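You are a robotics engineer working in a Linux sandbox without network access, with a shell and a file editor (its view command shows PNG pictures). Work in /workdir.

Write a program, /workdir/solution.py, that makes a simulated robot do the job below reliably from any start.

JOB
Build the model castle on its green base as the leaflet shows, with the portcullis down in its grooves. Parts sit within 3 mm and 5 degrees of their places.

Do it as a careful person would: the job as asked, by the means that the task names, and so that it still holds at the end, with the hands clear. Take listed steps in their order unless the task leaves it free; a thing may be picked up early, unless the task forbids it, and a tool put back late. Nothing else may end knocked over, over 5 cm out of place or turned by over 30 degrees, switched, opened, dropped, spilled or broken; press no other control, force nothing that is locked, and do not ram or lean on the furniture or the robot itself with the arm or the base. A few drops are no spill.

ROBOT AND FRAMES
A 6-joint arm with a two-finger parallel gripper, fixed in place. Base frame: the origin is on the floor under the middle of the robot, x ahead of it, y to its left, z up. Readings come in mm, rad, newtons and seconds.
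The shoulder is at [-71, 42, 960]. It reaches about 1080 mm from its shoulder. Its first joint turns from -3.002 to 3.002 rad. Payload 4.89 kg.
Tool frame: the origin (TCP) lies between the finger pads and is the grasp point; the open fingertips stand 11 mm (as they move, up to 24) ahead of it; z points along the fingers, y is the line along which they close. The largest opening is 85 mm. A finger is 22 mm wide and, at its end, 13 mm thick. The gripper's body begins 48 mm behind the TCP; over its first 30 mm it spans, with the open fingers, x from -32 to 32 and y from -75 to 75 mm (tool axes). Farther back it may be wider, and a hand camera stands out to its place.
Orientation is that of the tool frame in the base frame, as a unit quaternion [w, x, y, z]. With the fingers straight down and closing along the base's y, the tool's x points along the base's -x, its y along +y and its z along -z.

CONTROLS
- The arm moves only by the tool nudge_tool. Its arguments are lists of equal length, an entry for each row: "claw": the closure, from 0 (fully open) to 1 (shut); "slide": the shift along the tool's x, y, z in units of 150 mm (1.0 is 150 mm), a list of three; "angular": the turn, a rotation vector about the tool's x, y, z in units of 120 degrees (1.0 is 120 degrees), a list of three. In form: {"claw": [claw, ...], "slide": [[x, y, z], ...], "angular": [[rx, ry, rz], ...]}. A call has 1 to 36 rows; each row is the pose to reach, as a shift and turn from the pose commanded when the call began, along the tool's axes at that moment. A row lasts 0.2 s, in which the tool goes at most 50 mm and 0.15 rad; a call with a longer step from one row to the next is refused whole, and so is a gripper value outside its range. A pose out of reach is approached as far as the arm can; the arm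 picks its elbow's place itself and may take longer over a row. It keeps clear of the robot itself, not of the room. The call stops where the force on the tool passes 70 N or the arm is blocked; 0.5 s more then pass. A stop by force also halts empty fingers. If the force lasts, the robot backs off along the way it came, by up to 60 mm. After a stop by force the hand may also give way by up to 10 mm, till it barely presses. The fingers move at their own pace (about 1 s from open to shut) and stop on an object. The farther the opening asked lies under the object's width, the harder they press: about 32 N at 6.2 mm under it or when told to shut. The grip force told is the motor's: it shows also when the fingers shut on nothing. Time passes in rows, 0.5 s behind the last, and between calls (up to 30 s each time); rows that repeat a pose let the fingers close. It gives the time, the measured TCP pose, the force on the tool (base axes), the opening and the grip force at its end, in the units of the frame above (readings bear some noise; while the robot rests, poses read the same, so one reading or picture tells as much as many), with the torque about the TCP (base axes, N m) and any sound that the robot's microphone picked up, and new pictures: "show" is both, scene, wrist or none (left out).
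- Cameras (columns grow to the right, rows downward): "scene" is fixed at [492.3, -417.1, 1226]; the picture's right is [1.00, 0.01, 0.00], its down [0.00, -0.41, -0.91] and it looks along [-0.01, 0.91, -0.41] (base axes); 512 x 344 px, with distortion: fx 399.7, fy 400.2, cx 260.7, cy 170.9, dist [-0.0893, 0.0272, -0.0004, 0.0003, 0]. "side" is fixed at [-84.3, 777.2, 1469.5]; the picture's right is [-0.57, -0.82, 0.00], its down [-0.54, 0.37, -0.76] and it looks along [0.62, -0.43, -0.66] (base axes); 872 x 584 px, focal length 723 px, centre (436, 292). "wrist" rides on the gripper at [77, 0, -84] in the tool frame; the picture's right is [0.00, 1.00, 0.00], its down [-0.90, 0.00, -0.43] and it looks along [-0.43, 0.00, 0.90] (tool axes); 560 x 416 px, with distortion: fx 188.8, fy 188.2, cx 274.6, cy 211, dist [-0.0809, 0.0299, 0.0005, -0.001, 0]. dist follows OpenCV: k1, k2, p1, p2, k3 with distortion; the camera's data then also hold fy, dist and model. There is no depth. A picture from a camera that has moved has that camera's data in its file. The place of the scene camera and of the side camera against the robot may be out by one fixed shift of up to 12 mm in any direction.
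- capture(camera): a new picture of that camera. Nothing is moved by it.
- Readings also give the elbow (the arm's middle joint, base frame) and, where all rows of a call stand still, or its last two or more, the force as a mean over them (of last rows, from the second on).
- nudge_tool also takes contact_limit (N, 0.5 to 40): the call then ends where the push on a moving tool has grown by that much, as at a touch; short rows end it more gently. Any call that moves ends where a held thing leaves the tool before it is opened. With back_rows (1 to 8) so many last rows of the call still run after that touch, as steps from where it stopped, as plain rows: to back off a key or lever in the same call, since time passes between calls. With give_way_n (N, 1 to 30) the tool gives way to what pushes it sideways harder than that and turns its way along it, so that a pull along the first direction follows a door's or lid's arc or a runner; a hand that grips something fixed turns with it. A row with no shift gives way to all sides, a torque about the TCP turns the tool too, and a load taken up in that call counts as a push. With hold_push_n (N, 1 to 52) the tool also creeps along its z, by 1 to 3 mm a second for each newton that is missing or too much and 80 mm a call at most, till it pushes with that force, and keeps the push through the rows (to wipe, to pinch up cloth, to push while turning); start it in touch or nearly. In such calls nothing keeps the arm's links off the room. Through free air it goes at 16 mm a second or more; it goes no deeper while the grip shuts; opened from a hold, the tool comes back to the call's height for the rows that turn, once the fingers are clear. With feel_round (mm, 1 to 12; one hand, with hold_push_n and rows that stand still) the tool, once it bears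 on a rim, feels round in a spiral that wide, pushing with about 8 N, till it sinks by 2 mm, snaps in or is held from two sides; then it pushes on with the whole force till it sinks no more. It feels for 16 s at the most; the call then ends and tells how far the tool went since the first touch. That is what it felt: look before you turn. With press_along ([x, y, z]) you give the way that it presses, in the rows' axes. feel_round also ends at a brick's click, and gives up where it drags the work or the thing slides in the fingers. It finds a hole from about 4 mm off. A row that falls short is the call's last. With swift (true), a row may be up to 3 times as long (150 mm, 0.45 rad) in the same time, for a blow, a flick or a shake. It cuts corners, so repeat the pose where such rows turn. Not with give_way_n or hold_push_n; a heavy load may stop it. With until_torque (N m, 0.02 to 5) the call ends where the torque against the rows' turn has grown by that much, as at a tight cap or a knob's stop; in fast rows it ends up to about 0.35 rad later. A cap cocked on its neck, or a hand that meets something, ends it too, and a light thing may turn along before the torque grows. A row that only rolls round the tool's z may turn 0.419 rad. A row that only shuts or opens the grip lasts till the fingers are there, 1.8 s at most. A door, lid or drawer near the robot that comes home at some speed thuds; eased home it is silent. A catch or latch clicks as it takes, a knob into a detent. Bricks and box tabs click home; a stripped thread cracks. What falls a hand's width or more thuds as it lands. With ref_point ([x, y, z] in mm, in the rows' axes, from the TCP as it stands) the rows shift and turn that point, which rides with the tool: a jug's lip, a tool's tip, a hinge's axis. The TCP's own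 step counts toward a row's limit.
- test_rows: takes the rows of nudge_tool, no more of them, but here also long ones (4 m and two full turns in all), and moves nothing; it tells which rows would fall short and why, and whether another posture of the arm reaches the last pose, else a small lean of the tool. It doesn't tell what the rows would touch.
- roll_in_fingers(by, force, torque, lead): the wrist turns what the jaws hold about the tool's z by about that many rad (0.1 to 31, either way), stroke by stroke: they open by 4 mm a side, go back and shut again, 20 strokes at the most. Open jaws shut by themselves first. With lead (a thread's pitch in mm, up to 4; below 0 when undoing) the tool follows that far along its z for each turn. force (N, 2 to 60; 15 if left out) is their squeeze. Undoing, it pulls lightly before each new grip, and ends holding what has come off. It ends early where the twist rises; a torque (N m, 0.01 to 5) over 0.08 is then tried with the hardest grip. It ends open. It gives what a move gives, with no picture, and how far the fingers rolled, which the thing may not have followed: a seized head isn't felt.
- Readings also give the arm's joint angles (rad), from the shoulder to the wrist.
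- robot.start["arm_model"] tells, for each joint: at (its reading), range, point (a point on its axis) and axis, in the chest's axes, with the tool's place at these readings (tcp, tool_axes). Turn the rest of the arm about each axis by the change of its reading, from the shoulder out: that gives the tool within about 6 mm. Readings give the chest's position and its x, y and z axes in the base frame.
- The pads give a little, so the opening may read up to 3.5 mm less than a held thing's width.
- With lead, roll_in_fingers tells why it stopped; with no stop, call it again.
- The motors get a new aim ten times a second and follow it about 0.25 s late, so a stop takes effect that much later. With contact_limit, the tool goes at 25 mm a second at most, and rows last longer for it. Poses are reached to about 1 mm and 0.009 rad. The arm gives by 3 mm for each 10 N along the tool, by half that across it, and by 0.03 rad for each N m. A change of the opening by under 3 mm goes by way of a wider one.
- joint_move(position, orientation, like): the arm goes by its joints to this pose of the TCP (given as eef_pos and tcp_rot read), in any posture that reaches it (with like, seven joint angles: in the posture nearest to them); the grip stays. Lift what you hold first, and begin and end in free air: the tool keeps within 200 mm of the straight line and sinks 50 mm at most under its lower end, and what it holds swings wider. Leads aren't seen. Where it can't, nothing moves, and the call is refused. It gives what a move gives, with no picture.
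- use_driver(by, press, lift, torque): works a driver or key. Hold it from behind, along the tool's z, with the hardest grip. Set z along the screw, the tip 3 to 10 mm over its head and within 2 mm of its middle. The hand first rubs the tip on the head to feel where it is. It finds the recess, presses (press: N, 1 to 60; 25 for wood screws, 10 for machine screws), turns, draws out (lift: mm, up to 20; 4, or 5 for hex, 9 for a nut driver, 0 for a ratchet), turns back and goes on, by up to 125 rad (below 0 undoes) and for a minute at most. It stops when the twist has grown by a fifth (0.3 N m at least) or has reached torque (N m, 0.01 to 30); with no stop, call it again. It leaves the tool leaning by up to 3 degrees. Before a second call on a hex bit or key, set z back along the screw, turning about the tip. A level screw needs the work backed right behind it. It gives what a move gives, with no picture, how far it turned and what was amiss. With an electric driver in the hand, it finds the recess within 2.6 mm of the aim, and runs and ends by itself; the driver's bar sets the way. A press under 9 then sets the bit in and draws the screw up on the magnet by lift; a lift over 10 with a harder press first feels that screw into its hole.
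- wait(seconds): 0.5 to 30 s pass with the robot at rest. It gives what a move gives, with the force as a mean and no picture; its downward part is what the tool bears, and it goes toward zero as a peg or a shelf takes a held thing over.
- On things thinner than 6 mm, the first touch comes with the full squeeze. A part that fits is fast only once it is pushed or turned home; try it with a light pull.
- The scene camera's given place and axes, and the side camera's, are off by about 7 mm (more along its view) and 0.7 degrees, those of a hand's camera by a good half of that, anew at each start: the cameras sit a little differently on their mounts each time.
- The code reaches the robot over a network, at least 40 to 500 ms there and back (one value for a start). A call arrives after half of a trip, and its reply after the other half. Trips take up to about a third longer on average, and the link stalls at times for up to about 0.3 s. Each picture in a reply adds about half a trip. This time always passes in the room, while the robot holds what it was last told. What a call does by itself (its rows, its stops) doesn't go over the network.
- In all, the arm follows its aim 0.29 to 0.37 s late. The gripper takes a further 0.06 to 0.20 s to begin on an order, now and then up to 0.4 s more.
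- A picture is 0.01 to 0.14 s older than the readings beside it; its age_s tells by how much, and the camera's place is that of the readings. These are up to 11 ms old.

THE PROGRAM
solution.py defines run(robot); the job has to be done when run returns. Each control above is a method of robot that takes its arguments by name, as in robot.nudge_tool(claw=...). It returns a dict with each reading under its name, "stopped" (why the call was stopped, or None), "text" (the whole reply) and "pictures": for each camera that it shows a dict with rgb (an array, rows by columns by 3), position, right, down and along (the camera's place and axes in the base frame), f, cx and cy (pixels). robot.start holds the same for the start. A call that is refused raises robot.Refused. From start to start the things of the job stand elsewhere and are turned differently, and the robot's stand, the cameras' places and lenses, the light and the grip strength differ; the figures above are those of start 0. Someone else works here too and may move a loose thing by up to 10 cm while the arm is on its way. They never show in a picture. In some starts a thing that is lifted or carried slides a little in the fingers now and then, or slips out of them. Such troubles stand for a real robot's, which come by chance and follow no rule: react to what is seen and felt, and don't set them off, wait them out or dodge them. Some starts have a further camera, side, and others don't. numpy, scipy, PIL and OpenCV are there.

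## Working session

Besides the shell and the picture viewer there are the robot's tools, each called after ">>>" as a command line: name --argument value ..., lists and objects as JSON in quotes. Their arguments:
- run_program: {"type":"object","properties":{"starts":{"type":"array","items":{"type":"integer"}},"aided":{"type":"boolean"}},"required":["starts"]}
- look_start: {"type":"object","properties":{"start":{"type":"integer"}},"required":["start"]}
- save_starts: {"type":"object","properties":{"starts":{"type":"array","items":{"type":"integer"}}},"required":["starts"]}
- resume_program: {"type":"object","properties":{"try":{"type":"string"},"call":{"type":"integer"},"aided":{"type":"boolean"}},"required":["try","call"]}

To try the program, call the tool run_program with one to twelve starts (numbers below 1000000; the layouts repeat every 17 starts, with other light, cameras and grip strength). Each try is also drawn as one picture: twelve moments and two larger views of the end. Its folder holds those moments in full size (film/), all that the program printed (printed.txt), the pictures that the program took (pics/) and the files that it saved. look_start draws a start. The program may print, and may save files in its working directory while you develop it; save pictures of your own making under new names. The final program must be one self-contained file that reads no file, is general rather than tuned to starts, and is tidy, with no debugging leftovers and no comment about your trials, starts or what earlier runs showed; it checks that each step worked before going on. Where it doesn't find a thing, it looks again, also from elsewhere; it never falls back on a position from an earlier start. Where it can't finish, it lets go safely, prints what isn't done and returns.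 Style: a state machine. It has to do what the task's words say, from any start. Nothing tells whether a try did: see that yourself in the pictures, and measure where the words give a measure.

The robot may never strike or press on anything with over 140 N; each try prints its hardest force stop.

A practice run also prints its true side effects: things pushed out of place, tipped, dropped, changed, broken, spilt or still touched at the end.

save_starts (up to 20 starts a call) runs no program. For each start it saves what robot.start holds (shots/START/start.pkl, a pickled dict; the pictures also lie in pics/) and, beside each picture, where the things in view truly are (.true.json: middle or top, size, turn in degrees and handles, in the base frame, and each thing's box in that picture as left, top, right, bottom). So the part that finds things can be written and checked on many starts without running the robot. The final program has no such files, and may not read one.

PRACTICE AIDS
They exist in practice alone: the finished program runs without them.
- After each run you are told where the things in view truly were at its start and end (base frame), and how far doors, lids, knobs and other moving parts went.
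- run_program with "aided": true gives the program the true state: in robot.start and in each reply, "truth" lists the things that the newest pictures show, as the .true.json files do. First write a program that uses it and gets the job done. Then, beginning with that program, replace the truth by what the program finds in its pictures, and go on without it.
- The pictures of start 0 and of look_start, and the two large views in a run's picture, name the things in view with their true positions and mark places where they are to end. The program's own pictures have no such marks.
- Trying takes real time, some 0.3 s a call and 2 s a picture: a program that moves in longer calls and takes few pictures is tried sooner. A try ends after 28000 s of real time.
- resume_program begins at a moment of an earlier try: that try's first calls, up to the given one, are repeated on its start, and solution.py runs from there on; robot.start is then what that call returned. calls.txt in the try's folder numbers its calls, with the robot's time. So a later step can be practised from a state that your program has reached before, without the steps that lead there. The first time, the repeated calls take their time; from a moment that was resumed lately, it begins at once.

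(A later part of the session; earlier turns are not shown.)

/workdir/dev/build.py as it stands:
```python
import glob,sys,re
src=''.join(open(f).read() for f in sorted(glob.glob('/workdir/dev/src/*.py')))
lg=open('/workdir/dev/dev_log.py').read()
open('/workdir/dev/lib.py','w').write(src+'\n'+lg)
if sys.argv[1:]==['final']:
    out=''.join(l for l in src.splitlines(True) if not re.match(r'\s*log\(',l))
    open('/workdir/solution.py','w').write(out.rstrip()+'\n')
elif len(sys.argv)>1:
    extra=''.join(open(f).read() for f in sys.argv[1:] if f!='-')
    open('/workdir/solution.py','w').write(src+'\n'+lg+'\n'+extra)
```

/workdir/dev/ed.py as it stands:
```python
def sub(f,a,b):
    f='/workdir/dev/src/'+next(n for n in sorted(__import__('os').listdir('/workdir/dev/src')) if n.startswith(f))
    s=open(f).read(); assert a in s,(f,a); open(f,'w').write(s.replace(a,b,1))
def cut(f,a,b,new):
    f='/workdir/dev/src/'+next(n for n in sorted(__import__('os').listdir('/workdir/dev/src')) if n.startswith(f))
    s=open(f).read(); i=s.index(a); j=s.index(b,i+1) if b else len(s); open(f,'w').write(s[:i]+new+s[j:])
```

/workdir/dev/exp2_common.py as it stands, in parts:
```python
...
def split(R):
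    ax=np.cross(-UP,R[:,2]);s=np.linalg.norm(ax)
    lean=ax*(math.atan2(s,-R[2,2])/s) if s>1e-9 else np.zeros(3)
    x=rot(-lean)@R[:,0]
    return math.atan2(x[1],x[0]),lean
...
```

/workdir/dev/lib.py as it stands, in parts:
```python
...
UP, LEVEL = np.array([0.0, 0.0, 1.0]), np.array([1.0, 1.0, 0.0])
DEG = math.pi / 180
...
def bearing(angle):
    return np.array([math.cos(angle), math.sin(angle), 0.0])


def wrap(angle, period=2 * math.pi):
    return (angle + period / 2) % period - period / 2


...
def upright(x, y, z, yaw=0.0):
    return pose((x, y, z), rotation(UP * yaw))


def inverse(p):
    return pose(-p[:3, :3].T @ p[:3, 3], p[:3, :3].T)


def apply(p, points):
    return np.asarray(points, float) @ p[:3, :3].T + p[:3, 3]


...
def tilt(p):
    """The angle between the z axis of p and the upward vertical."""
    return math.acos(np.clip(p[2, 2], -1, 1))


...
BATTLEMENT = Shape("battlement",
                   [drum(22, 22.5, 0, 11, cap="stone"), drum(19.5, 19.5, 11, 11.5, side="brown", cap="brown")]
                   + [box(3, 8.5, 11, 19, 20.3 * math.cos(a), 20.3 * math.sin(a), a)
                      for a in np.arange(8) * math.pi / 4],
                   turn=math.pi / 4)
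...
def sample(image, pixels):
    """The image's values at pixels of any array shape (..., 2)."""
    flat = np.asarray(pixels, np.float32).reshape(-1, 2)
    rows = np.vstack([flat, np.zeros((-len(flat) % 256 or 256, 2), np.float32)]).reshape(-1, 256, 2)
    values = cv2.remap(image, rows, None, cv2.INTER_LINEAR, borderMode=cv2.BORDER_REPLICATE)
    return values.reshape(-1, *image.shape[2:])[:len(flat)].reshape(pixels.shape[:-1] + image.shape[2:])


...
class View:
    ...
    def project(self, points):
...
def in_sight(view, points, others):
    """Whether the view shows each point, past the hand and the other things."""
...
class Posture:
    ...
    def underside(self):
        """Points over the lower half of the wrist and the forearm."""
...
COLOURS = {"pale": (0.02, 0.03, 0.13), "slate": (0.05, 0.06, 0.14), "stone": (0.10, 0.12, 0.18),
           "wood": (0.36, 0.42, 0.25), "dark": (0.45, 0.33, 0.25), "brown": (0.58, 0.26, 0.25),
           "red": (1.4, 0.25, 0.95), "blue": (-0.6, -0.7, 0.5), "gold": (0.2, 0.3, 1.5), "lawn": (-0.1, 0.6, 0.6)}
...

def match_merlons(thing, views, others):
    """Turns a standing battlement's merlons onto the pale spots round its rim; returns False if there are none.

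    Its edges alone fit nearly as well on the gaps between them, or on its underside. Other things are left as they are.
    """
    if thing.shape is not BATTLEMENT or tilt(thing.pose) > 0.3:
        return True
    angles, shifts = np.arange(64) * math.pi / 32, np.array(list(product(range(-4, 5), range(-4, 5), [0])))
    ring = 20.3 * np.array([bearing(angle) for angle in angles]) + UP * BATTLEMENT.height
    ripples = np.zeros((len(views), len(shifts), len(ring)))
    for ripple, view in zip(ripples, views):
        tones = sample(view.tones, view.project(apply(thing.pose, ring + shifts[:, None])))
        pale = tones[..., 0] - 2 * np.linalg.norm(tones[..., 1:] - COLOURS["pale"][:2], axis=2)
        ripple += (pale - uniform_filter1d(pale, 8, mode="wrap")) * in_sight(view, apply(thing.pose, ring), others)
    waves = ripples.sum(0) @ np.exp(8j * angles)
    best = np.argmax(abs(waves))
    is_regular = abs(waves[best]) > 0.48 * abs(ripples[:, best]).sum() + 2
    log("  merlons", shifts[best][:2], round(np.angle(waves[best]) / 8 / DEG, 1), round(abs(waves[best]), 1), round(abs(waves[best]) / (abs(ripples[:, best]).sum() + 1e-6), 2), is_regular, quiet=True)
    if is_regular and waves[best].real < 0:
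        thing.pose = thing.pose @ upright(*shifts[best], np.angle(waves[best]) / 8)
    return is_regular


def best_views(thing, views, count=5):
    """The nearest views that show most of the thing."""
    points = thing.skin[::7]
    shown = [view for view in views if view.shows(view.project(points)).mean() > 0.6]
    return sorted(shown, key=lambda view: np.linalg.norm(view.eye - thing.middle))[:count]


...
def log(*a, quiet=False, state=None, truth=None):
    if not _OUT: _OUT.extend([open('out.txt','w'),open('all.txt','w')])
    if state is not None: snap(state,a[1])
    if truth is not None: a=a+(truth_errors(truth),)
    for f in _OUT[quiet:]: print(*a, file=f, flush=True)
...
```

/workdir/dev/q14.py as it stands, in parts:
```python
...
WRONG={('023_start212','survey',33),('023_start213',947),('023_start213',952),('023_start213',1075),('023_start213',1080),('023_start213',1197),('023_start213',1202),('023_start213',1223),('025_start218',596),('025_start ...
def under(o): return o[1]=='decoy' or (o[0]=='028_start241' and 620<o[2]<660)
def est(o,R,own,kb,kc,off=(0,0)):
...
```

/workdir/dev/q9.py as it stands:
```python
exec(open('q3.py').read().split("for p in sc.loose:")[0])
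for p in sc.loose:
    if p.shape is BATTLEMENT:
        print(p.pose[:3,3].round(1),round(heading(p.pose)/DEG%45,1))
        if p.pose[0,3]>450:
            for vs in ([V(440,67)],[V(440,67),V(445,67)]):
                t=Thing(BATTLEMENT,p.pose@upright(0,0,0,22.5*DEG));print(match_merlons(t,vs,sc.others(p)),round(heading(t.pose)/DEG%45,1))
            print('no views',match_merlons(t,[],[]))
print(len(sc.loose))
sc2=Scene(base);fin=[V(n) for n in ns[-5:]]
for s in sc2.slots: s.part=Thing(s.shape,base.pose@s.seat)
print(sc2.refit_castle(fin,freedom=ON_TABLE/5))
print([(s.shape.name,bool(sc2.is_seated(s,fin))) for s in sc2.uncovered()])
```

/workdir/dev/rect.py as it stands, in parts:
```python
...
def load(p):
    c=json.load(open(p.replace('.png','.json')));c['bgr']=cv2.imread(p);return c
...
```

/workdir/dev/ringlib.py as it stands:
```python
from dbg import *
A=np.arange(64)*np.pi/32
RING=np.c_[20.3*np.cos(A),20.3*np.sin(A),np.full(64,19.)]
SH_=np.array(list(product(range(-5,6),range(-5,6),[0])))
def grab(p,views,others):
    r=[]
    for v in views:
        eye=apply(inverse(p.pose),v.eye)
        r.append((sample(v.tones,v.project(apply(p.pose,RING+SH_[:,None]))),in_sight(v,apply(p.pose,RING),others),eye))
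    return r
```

```bash
cd /workdir/dev; cat > q15.py <<'EOF'
from q14 import *
for o in D:
    if under(o) and o[1]!='decoy': print(o[:3],np.round(est(o,4,21,1,2),2))
E=np.array([est(o,4,21,1,2) for o in D if o[1]=='decoy']);print('decoy reg',np.percentile(E[:,2],[50,90,100]).round(2),'amp/cnt',np.percentile(E[:,1]/np.maximum(E[:,3],1),[50,90,100]).round(2))
for own in (0,22,21.5,21,20.5,20):
  for R in (4,3):
    M=[]
    for o in D:
        if under(o): continue
        sel=np.flatnonzero((abs(SH_[:,:2])<=R).all(1));w=0;cnt=0
        for t,seen,eye in o[3]:
            pale=t[sel,:,0]-2*np.hypot(t[sel,:,1]-.02,t[sel,:,2]-.03)
            if own: behind=RING+(RING-eye)*8/(eye[2]-19);seen=seen&(np.hypot(behind[:,0],behind[:,1])<own)
            w=w+((pale-uniform_filter1d(pale,8,mode='wrap'))*seen)@np.exp(8j*A);cnt+=seen.sum()
        s=-1 if (o[0],o[2]) in WRONG or (o[0],o[1])==('023_start212','survey') and est(o,4,0,1,2)[0]**2>200 else 1
        x=s*w.real;M.append((abs(w[x<0]).max(initial=0)/abs(w[x>0]).max(initial=1e-3),cnt,abs(w).max(),o[:3]))
    M.sort(key=lambda m:-m[0]);print(own,R,'wrong/right',np.round([m[0] for m in M[:8]],2),np.median([m[0] for m in M]).round(2),'min count',min(m[1] for m in M),'min amp',round(min(m[2] for m in M),1),[m[3] for m in M[:2]])
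EOF
python3 q15.py
```

```text
('028_start241', 'APPROACH', 621) [-15.52   1.92   0.48  29.  ]
('028_start241', 'GRASP', 627) [-14.14   4.13   0.59  53.  ]
('028_start241', 'RELEASE', 644) [19.92  4.57  0.4  53.  ]
('028_start241', 'INSPECT', 647) [  0.43  47.93   0.72 114.  ]
('028_start241', 'INSPECT', 647) [  4.58   4.14   0.37 127.  ]
('028_start241', 'APPROACH', 653) [-15.45   2.15   0.62  27.  ]
('028_start241', 'GRASP', 657) [-10.6    3.92   0.56  52.  ]
decoy reg [0.33 0.43 0.52] amp/cnt [0.05 0.09 0.14]
0 4 wrong/right [1.26 1.14 1.03 1.02 0.99 0.98 0.91 0.9 ] 0.31 min count 64 min amp 11.5 [('033_start308', 'APPROACH', 421), ('033_start308', 'APPROACH', 435)]
0 3 wrong/right [0.99 0.99 0.96 0.85 0.84 0.84 0.83 0.83] 0.25 min count 64 min amp 11.5 [('033_start308', 'APPROACH', 421), ('033_start308', 'APPROACH', 407)]
22 4 wrong/right [0.74 0.58 0.58 0.58 0.56 0.56 0.56 0.55] 0.36 min count 33 min amp 7.3 [('033_start314', 'APPROACH', 439), ('031_start304', 'GRASP', 473)]
22 3 wrong/right [0.55 0.54 0.52 0.52 0.52 0.52 0.51 0.51] 0.32 min count 33 min amp 7.3 [('024_start122', 'APPROACH', 363), ('033_start322', 'GRASP', 477)]
21.5 4 wrong/right [0.87 0.61 0.59 0.59 0.59 0.58 0.57 0.56] 0.38 min count 30 min amp 6.8 [('033_start314', 'APPROACH', 439), ('033_start316', 'APPROACH', 393)]
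21.5 3 wrong/right [0.59 0.58 0.57 0.57 0.56 0.55 0.54 0.53] 0.34 min count 30 min amp 6.8 [('024_start122', 'APPROACH', 363), ('033_start308', 'APPROACH', 421)]
21 4 wrong/right [0.84 0.62 0.62 0.59 0.59 0.58 0.57 0.57] 0.39 min count 28 min amp 5.8 [('033_start314', 'APPROACH', 439), ('024_start122', 'APPROACH', 363)]
21 3 wrong/right [0.62 0.59 0.58 0.55 0.55 0.55 0.54 0.54] 0.34 min count 28 min amp 5.8 [('024_start122', 'APPROACH', 363), ('031_start309', 'APPROACH', 479)]
20.5 4 wrong/right [0.84 0.61 0.6  0.59 0.59 0.58 0.57 0.57] 0.41 min count 25 min amp 5.4 [('033_start314', 'APPROACH', 439), ('033_start322', 'APPROACH', 472)]
20.5 3 wrong/right [0.58 0.57 0.57 0.57 0.56 0.56 0.56 0.55] 0.35 min count 25 min amp 5.4 [('025_start223', 'GRASP', 530), ('024_start122', 'APPROACH', 363)]
20 4 wrong/right [0.99 0.77 0.68 0.63 0.63 0.62 0.62 0.62] 0.44 min count 21 min amp 4.3 [('033_start314', 'APPROACH', 439), ('033_start322', 'APPROACH', 472)]
20 3 wrong/right [0.75 0.7  0.63 0.63 0.62 0.62 0.6  0.6 ] 0.37 min count 21 min amp 4.3 [('033_start322', 'APPROACH', 472), ('033_start314', 'APPROACH', 439)]
```

```bash
cd /workdir/dev; cat > e34.py <<'EOF'
from ed import *
cut('55','def match_merlons','def best_views','''def match_merlons(thing, views, others):
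    """Turns a standing battlement's merlons onto the pale spots round its rim; returns False if there are none.

    Its edges alone fit nearly as well on the gaps between them, or on its underside. Only the part of the rim that is
    seen against the battlement's own floor counts. Other things are left as they are.
    """
    if thing.shape is not BATTLEMENT or tilt(thing.pose) > 0.3:
        return True
    angles, shifts = np.arange(64) * math.pi / 32, np.array(list(product(range(-3, 4), range(-3, 4), [0])))
    ring = 20.3 * np.array([bearing(angle) for angle in angles]) + UP * BATTLEMENT.height
    waves, count = np.zeros(len(shifts), complex), 0
    for view in views:
        rays = ring - apply(inverse(thing.pose), view.eye)
        behind = ring - 8 * rays / rays[:, 2:]
        used = (np.linalg.norm(behind * LEVEL, axis=1) < 22) & in_sight(view, apply(thing.pose, ring), others)
        tones = sample(view.tones, view.project(apply(thing.pose, ring + shifts[:, None])))
        pale = tones[..., 0] - 2 * np.linalg.norm(tones[..., 1:] - COLOURS["pale"][:2], axis=2)
        waves += (pale - uniform_filter1d(pale, 8, mode="wrap")) @ (used * np.exp(8j * angles))
        count += used.sum()
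    best = np.argmax(abs(waves))
    is_clear = abs(waves[best]) > 0.12 * count + 1
    log("  merlons", shifts[best][:2], round(np.angle(waves[best]) / 8 / DEG, 1), round(abs(waves[best]), 1), count, is_clear, quiet=True)
    if is_clear and waves[best].real < 0:
        thing.pose = thing.pose @ upright(*shifts[best], np.angle(waves[best]) / 8)
    return is_clear


''')
EOF
python3 e34.py; python3 build.py; cat > q16.py <<'EOF'
from q14 import *
T=[];bad=0
for o in D:
    if under(o):
        if o[1]!='decoy': e=est(o,3,22,1,2);print(o[:3],round(e[1]/(0.12*e[3]+1),2))
        continue
    for off in [(0,0),(1,1),(-1,1),(1,-1),(-1,-1),(2,0),(0,2),(-2,0),(0,-2)]:
        e=est(o,3,22,1,2,off);ref=est(o,4,0,1,2)[0] if (o[0],o[1])==('023_start212','survey') else 22.5*((o[0],o[2]) in WRONG)
        r=e[1]/(0.12*e[3]+1);T.append(r)
        if abs(wrap(e[0]-ref,45))>8 or r<1: print('!!',o[:3],off,np.round(e,2),round(r,2))
print(len(T),np.percentile(T,[0,1,10,50]).round(2))
EOF
python3 q16.py & python3 q11.py | grep -E "^[0-9]{3} tool|merlons|->"; wait; python3 q9.py | tail -9
```

```text
!! ('025_start219', 'GRASP', 801) (1, 1) [-12.2   12.95   0.62  64.  ] 1.49
!! ('025_start219', 'GRASP', 801) (1, -1) [-12.2   12.95   0.62  64.  ] 1.49
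!! ('025_start219', 'GRASP', 801) (2, 0) [ 7.2   9.62  0.53 64.  ] 1.11
('028_start241', 'APPROACH', 621) 0.15
('028_start241', 'GRASP', 627) 0.25
('028_start241', 'RELEASE', 644) 0.46
('028_start241', 'INSPECT', 647) 3.19
('028_start241', 'INSPECT', 647) 0.3
('028_start241', 'APPROACH', 653) 0.37
('028_start241', 'GRASP', 657) 0.37
4608 [1.11 2.03 2.28 2.78]
407 tool yaw 13.2 [275.  453.8 843.5]
  merlons [-1  1] -0.0 13.8 35 True
   -> 0.739 0.5 0.2 bare 0.0
413 tool yaw 13.2 [276.1 451.9 765.7]
  merlons [0 0] -0.3 29.8 63 True
   -> 0.762 0.3 0.1 bare 0.0
421 tool yaw 12.9 [275.7 453.2 839.7]
  merlons [-1  0] 0.5 13.1 34 True
   -> 0.745 0.1 0.3 bare 0.0
427 tool yaw 12.9 [276.6 454.1 766.5]
  merlons [0 1] -1.1 29.7 62 True
   -> 0.756 0.3 0.1 bare 0.0
435 tool yaw 13.2 [275.6 452.3 839.7]
  merlons [0 1] -1.1 14.0 34 True
   -> 0.747 0.2 0.2 bare 0.0
443 tool yaw 13.4 [274.3 452.6 839.3]
  merlons [0 1] -0.9 15.5 35 True
   -> 0.74 0.2 0.2 bare 0.0
448 tool yaw 13.4 [276.2 452.1 766.3]
  merlons [-1  0] 0.8 33.2 63 True
   -> 0.76 0.4 0.1 bare 0.0
[17, 18, 19, 20, 22, 23, 24, 25, 27, 30, 31, 32, 33, 35, 36, 37, 38, 40, 41, 44]
[628.7 166.6 739.8] 39.0
True 37.5
True 37.5
no views False
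[276.7 451.6 739.8] 13.3
20
0.7528619132080575
[('long wall', True), ('short wall', True), ('short wall', True), ('lintel', True), ('battlement', True), ('battlement', False), ('cone roof', True), ('cone roof', True), ('turret', True)]
```

```bash
cd /workdir/dev; cat > q17.py <<'EOF'
import glob,json,numpy as np,cv2
d='/workdir/runs/033_start319'
calls=[l.split() for l in open(d+'/calls.txt')]
n=[int(c[0]) for c in calls if float(c[1])<=958.6][-1];print(n,[c[:2] for c in calls[n-6:n+7]])
fs=sorted(glob.glob(d+'/pics/*_wrist.png'),key=lambda f:int(f.split('/')[-1].split('_')[0]))
num=lambda f:int(f.split('/')[-1].split('_')[0])
fs=[f for f in fs if n+38<=num(f)<=n+75]
for f in fs: print(num(f),json.load(open(f[:-3]+'json'))['position'])
ims=[cv2.putText(cv2.resize(cv2.imread(f),None,fx=.7,fy=.7,interpolation=cv2.INTER_AREA),str(num(f)),(5,20),0,.7,(0,255,255),2) for f in fs][:16]
while len(ims)%4: ims.append(ims[0]*0)
cv2.imwrite('/workdir/v/a.png',np.vstack([np.hstack(ims[i:i+4]) for i in range(0,len(ims),4)]))
EOF
python3 q17.py
```

```text
449 [['444', '949.4'], ['445', '951.7'], ['446', '952.6'], ['447', '954.5'], ['448', '955.8'], ['449', '957.5'], ['450', '959.0'], ['451', '962.8'], ['452', '965.6'], ['453', '968.2'], ['454', '970.9'], ['455', '973.7'], ['456', '1007.7']]
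487 [525.7, 149.4, 979.2]
488 [594.3, 198.1, 979.1]
489 [503.8, -178.3, 931.1]
494 [503.5, -177.9, 853.7]
497 [660.8, -154.5, 984.4]
499 [555.4, -97.4, 983.9]
500 [451.2, -160.4, 985.1]
501 [451.4, -280.4, 984.4]
502 [561.5, -348.4, 983.9]
503 [558.8, -136.1, 922.9]
507 [558.5, -138.2, 854.4]
514 [560.2, -136.8, 855.1]
515 [560.3, -136.6, 875.5]
517 [518.9, 3.5, 960.1]
521 [521.0, 2.2, 936.3]
```

View /workdir/v/a.png

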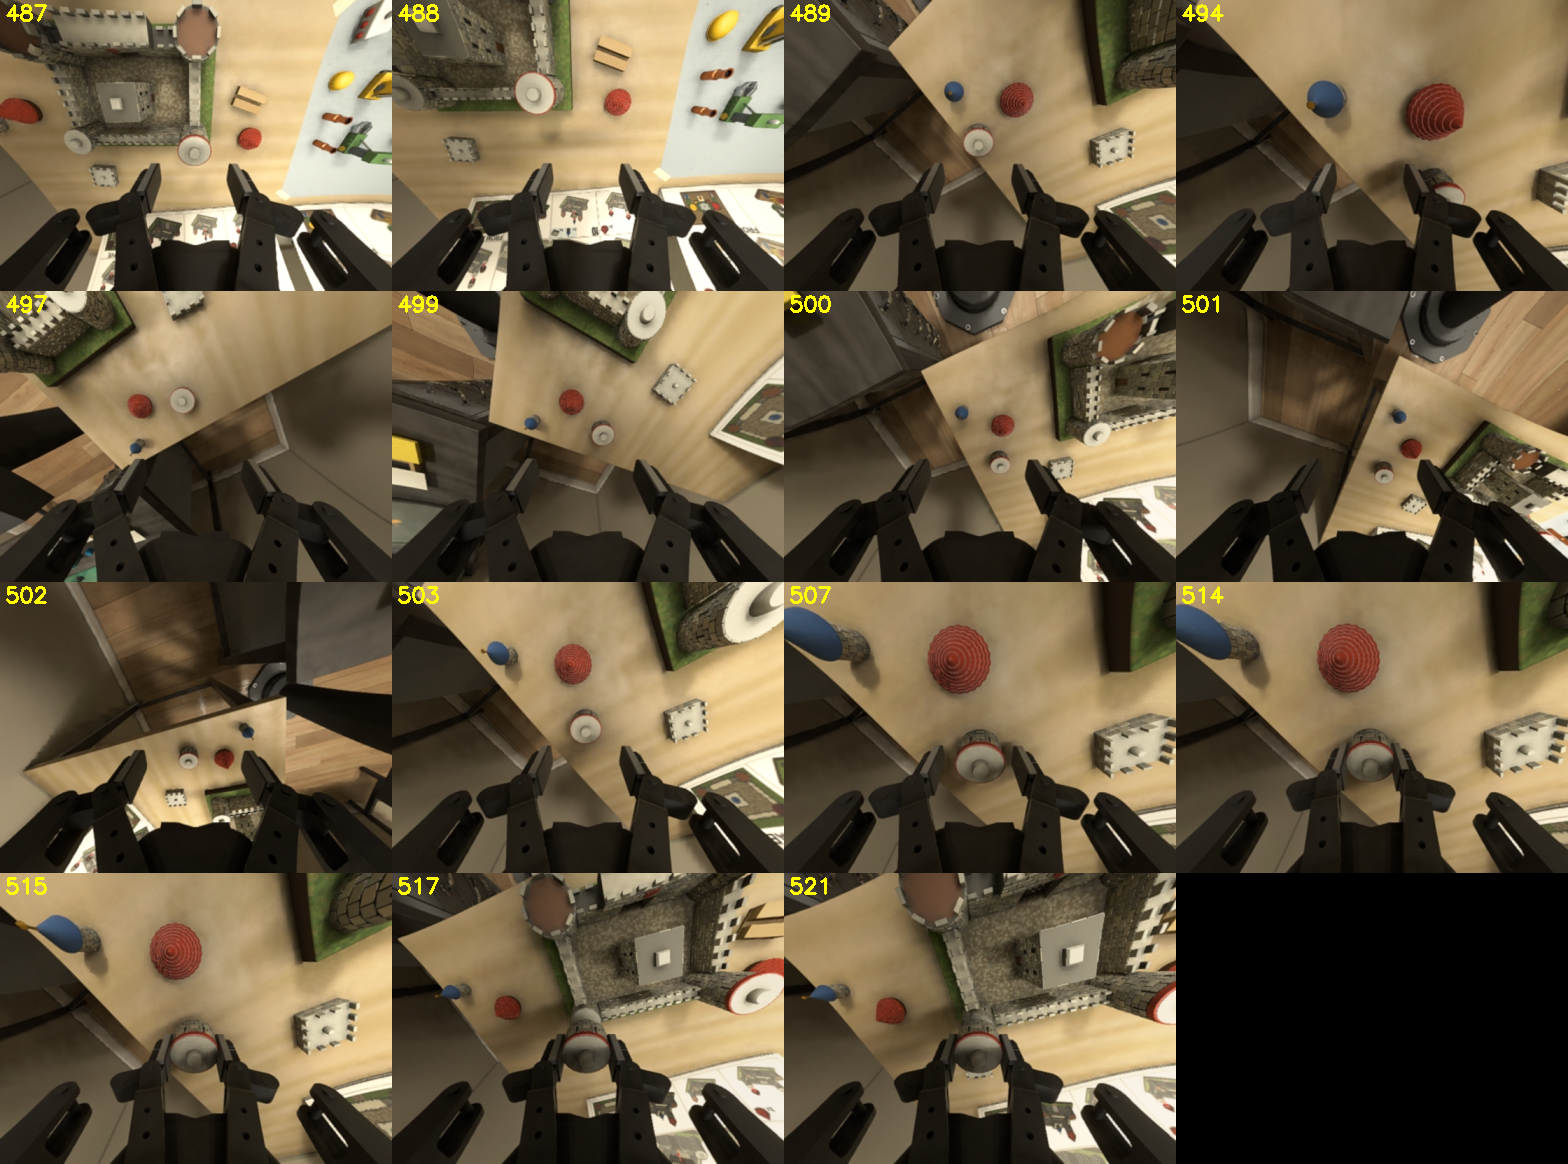

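```bash
cd /workdir/dev; python3 build.py final; cd ..; awk 'length>120' solution.py | wc -l; grep -n "[^.]log(\|traceback\|open(\|truth\|NOTE" solution.py; python3 -c "import solution"; cp solution.py dev/solution_034.py; cp -r dev/src dev/src_034; diff dev/solution_031.py solution.py
```

```text
0
17a18
> from scipy.ndimage import uniform_filter1d
1056a1058,1083
> def match_merlons(thing, views, others):
>     """Turns a standing battlement's merlons onto the pale spots round its rim; returns False if there are none.
> 
>     Its edges alone fit nearly as well on the gaps between them, or on its underside. Only the part of the rim that is
>     seen against the battlement's own floor counts. Other things are left as they are.
>     """
>     if thing.shape is not BATTLEMENT or tilt(thing.pose) > 0.3:
>         return True
>     angles, shifts = np.arange(64) * math.pi / 32, np.array(list(product(range(-3, 4), range(-3, 4), [0])))
>     ring = 20.3 * np.array([bearing(angle) for angle in angles]) + UP * BATTLEMENT.height
>     waves, count = np.zeros(len(shifts), complex), 0
>     for view in views:
>         rays = ring - apply(inverse(thing.pose), view.eye)
>         behind = ring - 8 * rays / rays[:, 2:]
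>         used = (np.linalg.norm(behind * LEVEL, axis=1) < 22) & in_sight(view, apply(thing.pose, ring), others)
>         tones = sample(view.tones, view.project(apply(thing.pose, ring + shifts[:, None])))
>         pale = tones[..., 0] - 2 * np.linalg.norm(tones[..., 1:] - COLOURS["pale"][:2], axis=2)
>         waves += (pale - uniform_filter1d(pale, 8, mode="wrap")) @ (used * np.exp(8j * angles))
>         count += used.sum()
>     best = np.argmax(abs(waves))
>     is_clear = abs(waves[best]) > 0.12 * count + 1
>     if is_clear and waves[best].real < 0:
>         thing.pose = thing.pose @ upright(*shifts[best], np.angle(waves[best]) / 8)
>     return is_clear
> 
> 
1233a1261
>     match_merlons(thing, views, others)
1239,1240d1266
<     if thing.shape is BATTLEMENT and abs(thing.pose[2, 2]) > 0.5:
<         starts += [thing.pose @ upright(0, 0, 0, a * DEG) for a in (15, 30)]
1251a1278
>     share = 1.0 if match_merlons(thing, views, others) else 0.6
1253c1280
<     return (agreement - 0.5) * sum(edge_profiles(thing, view, others)[2].sum() for view in views)
---
>     return share * (agreement - 0.5) * sum(edge_profiles(thing, view, others)[2].sum() for view in views)
1455c1482,1483
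<         starts = [shifted(part.pose, UP * height) for height in (0, 4, 7.5)]
---
>         match_merlons(free, views, others)
>         starts = [shifted(free.pose, UP * height) for height in (0, 4, 7.5)]
1971c1999,2000
<         agreement = best_fit(part, [before], views, others, freedom=ON_TABLE / 4)
---
>         match_merlons(part, views, others)
>         agreement = best_fit(part, [part.pose], views, others, freedom=ON_TABLE / 4)
1973c2002,2003
<         return gap(before, part.pose) < 5 and agreement > 0.5 + 0.6 * bare_share(part, [view], others)
---
>         is_near = gap(before, part.pose) < 5 and angle_between(before, part.pose) < 15 * DEG
>         return is_near and agreement > 0.5 + 0.6 * bare_share(part, [view], others)
```

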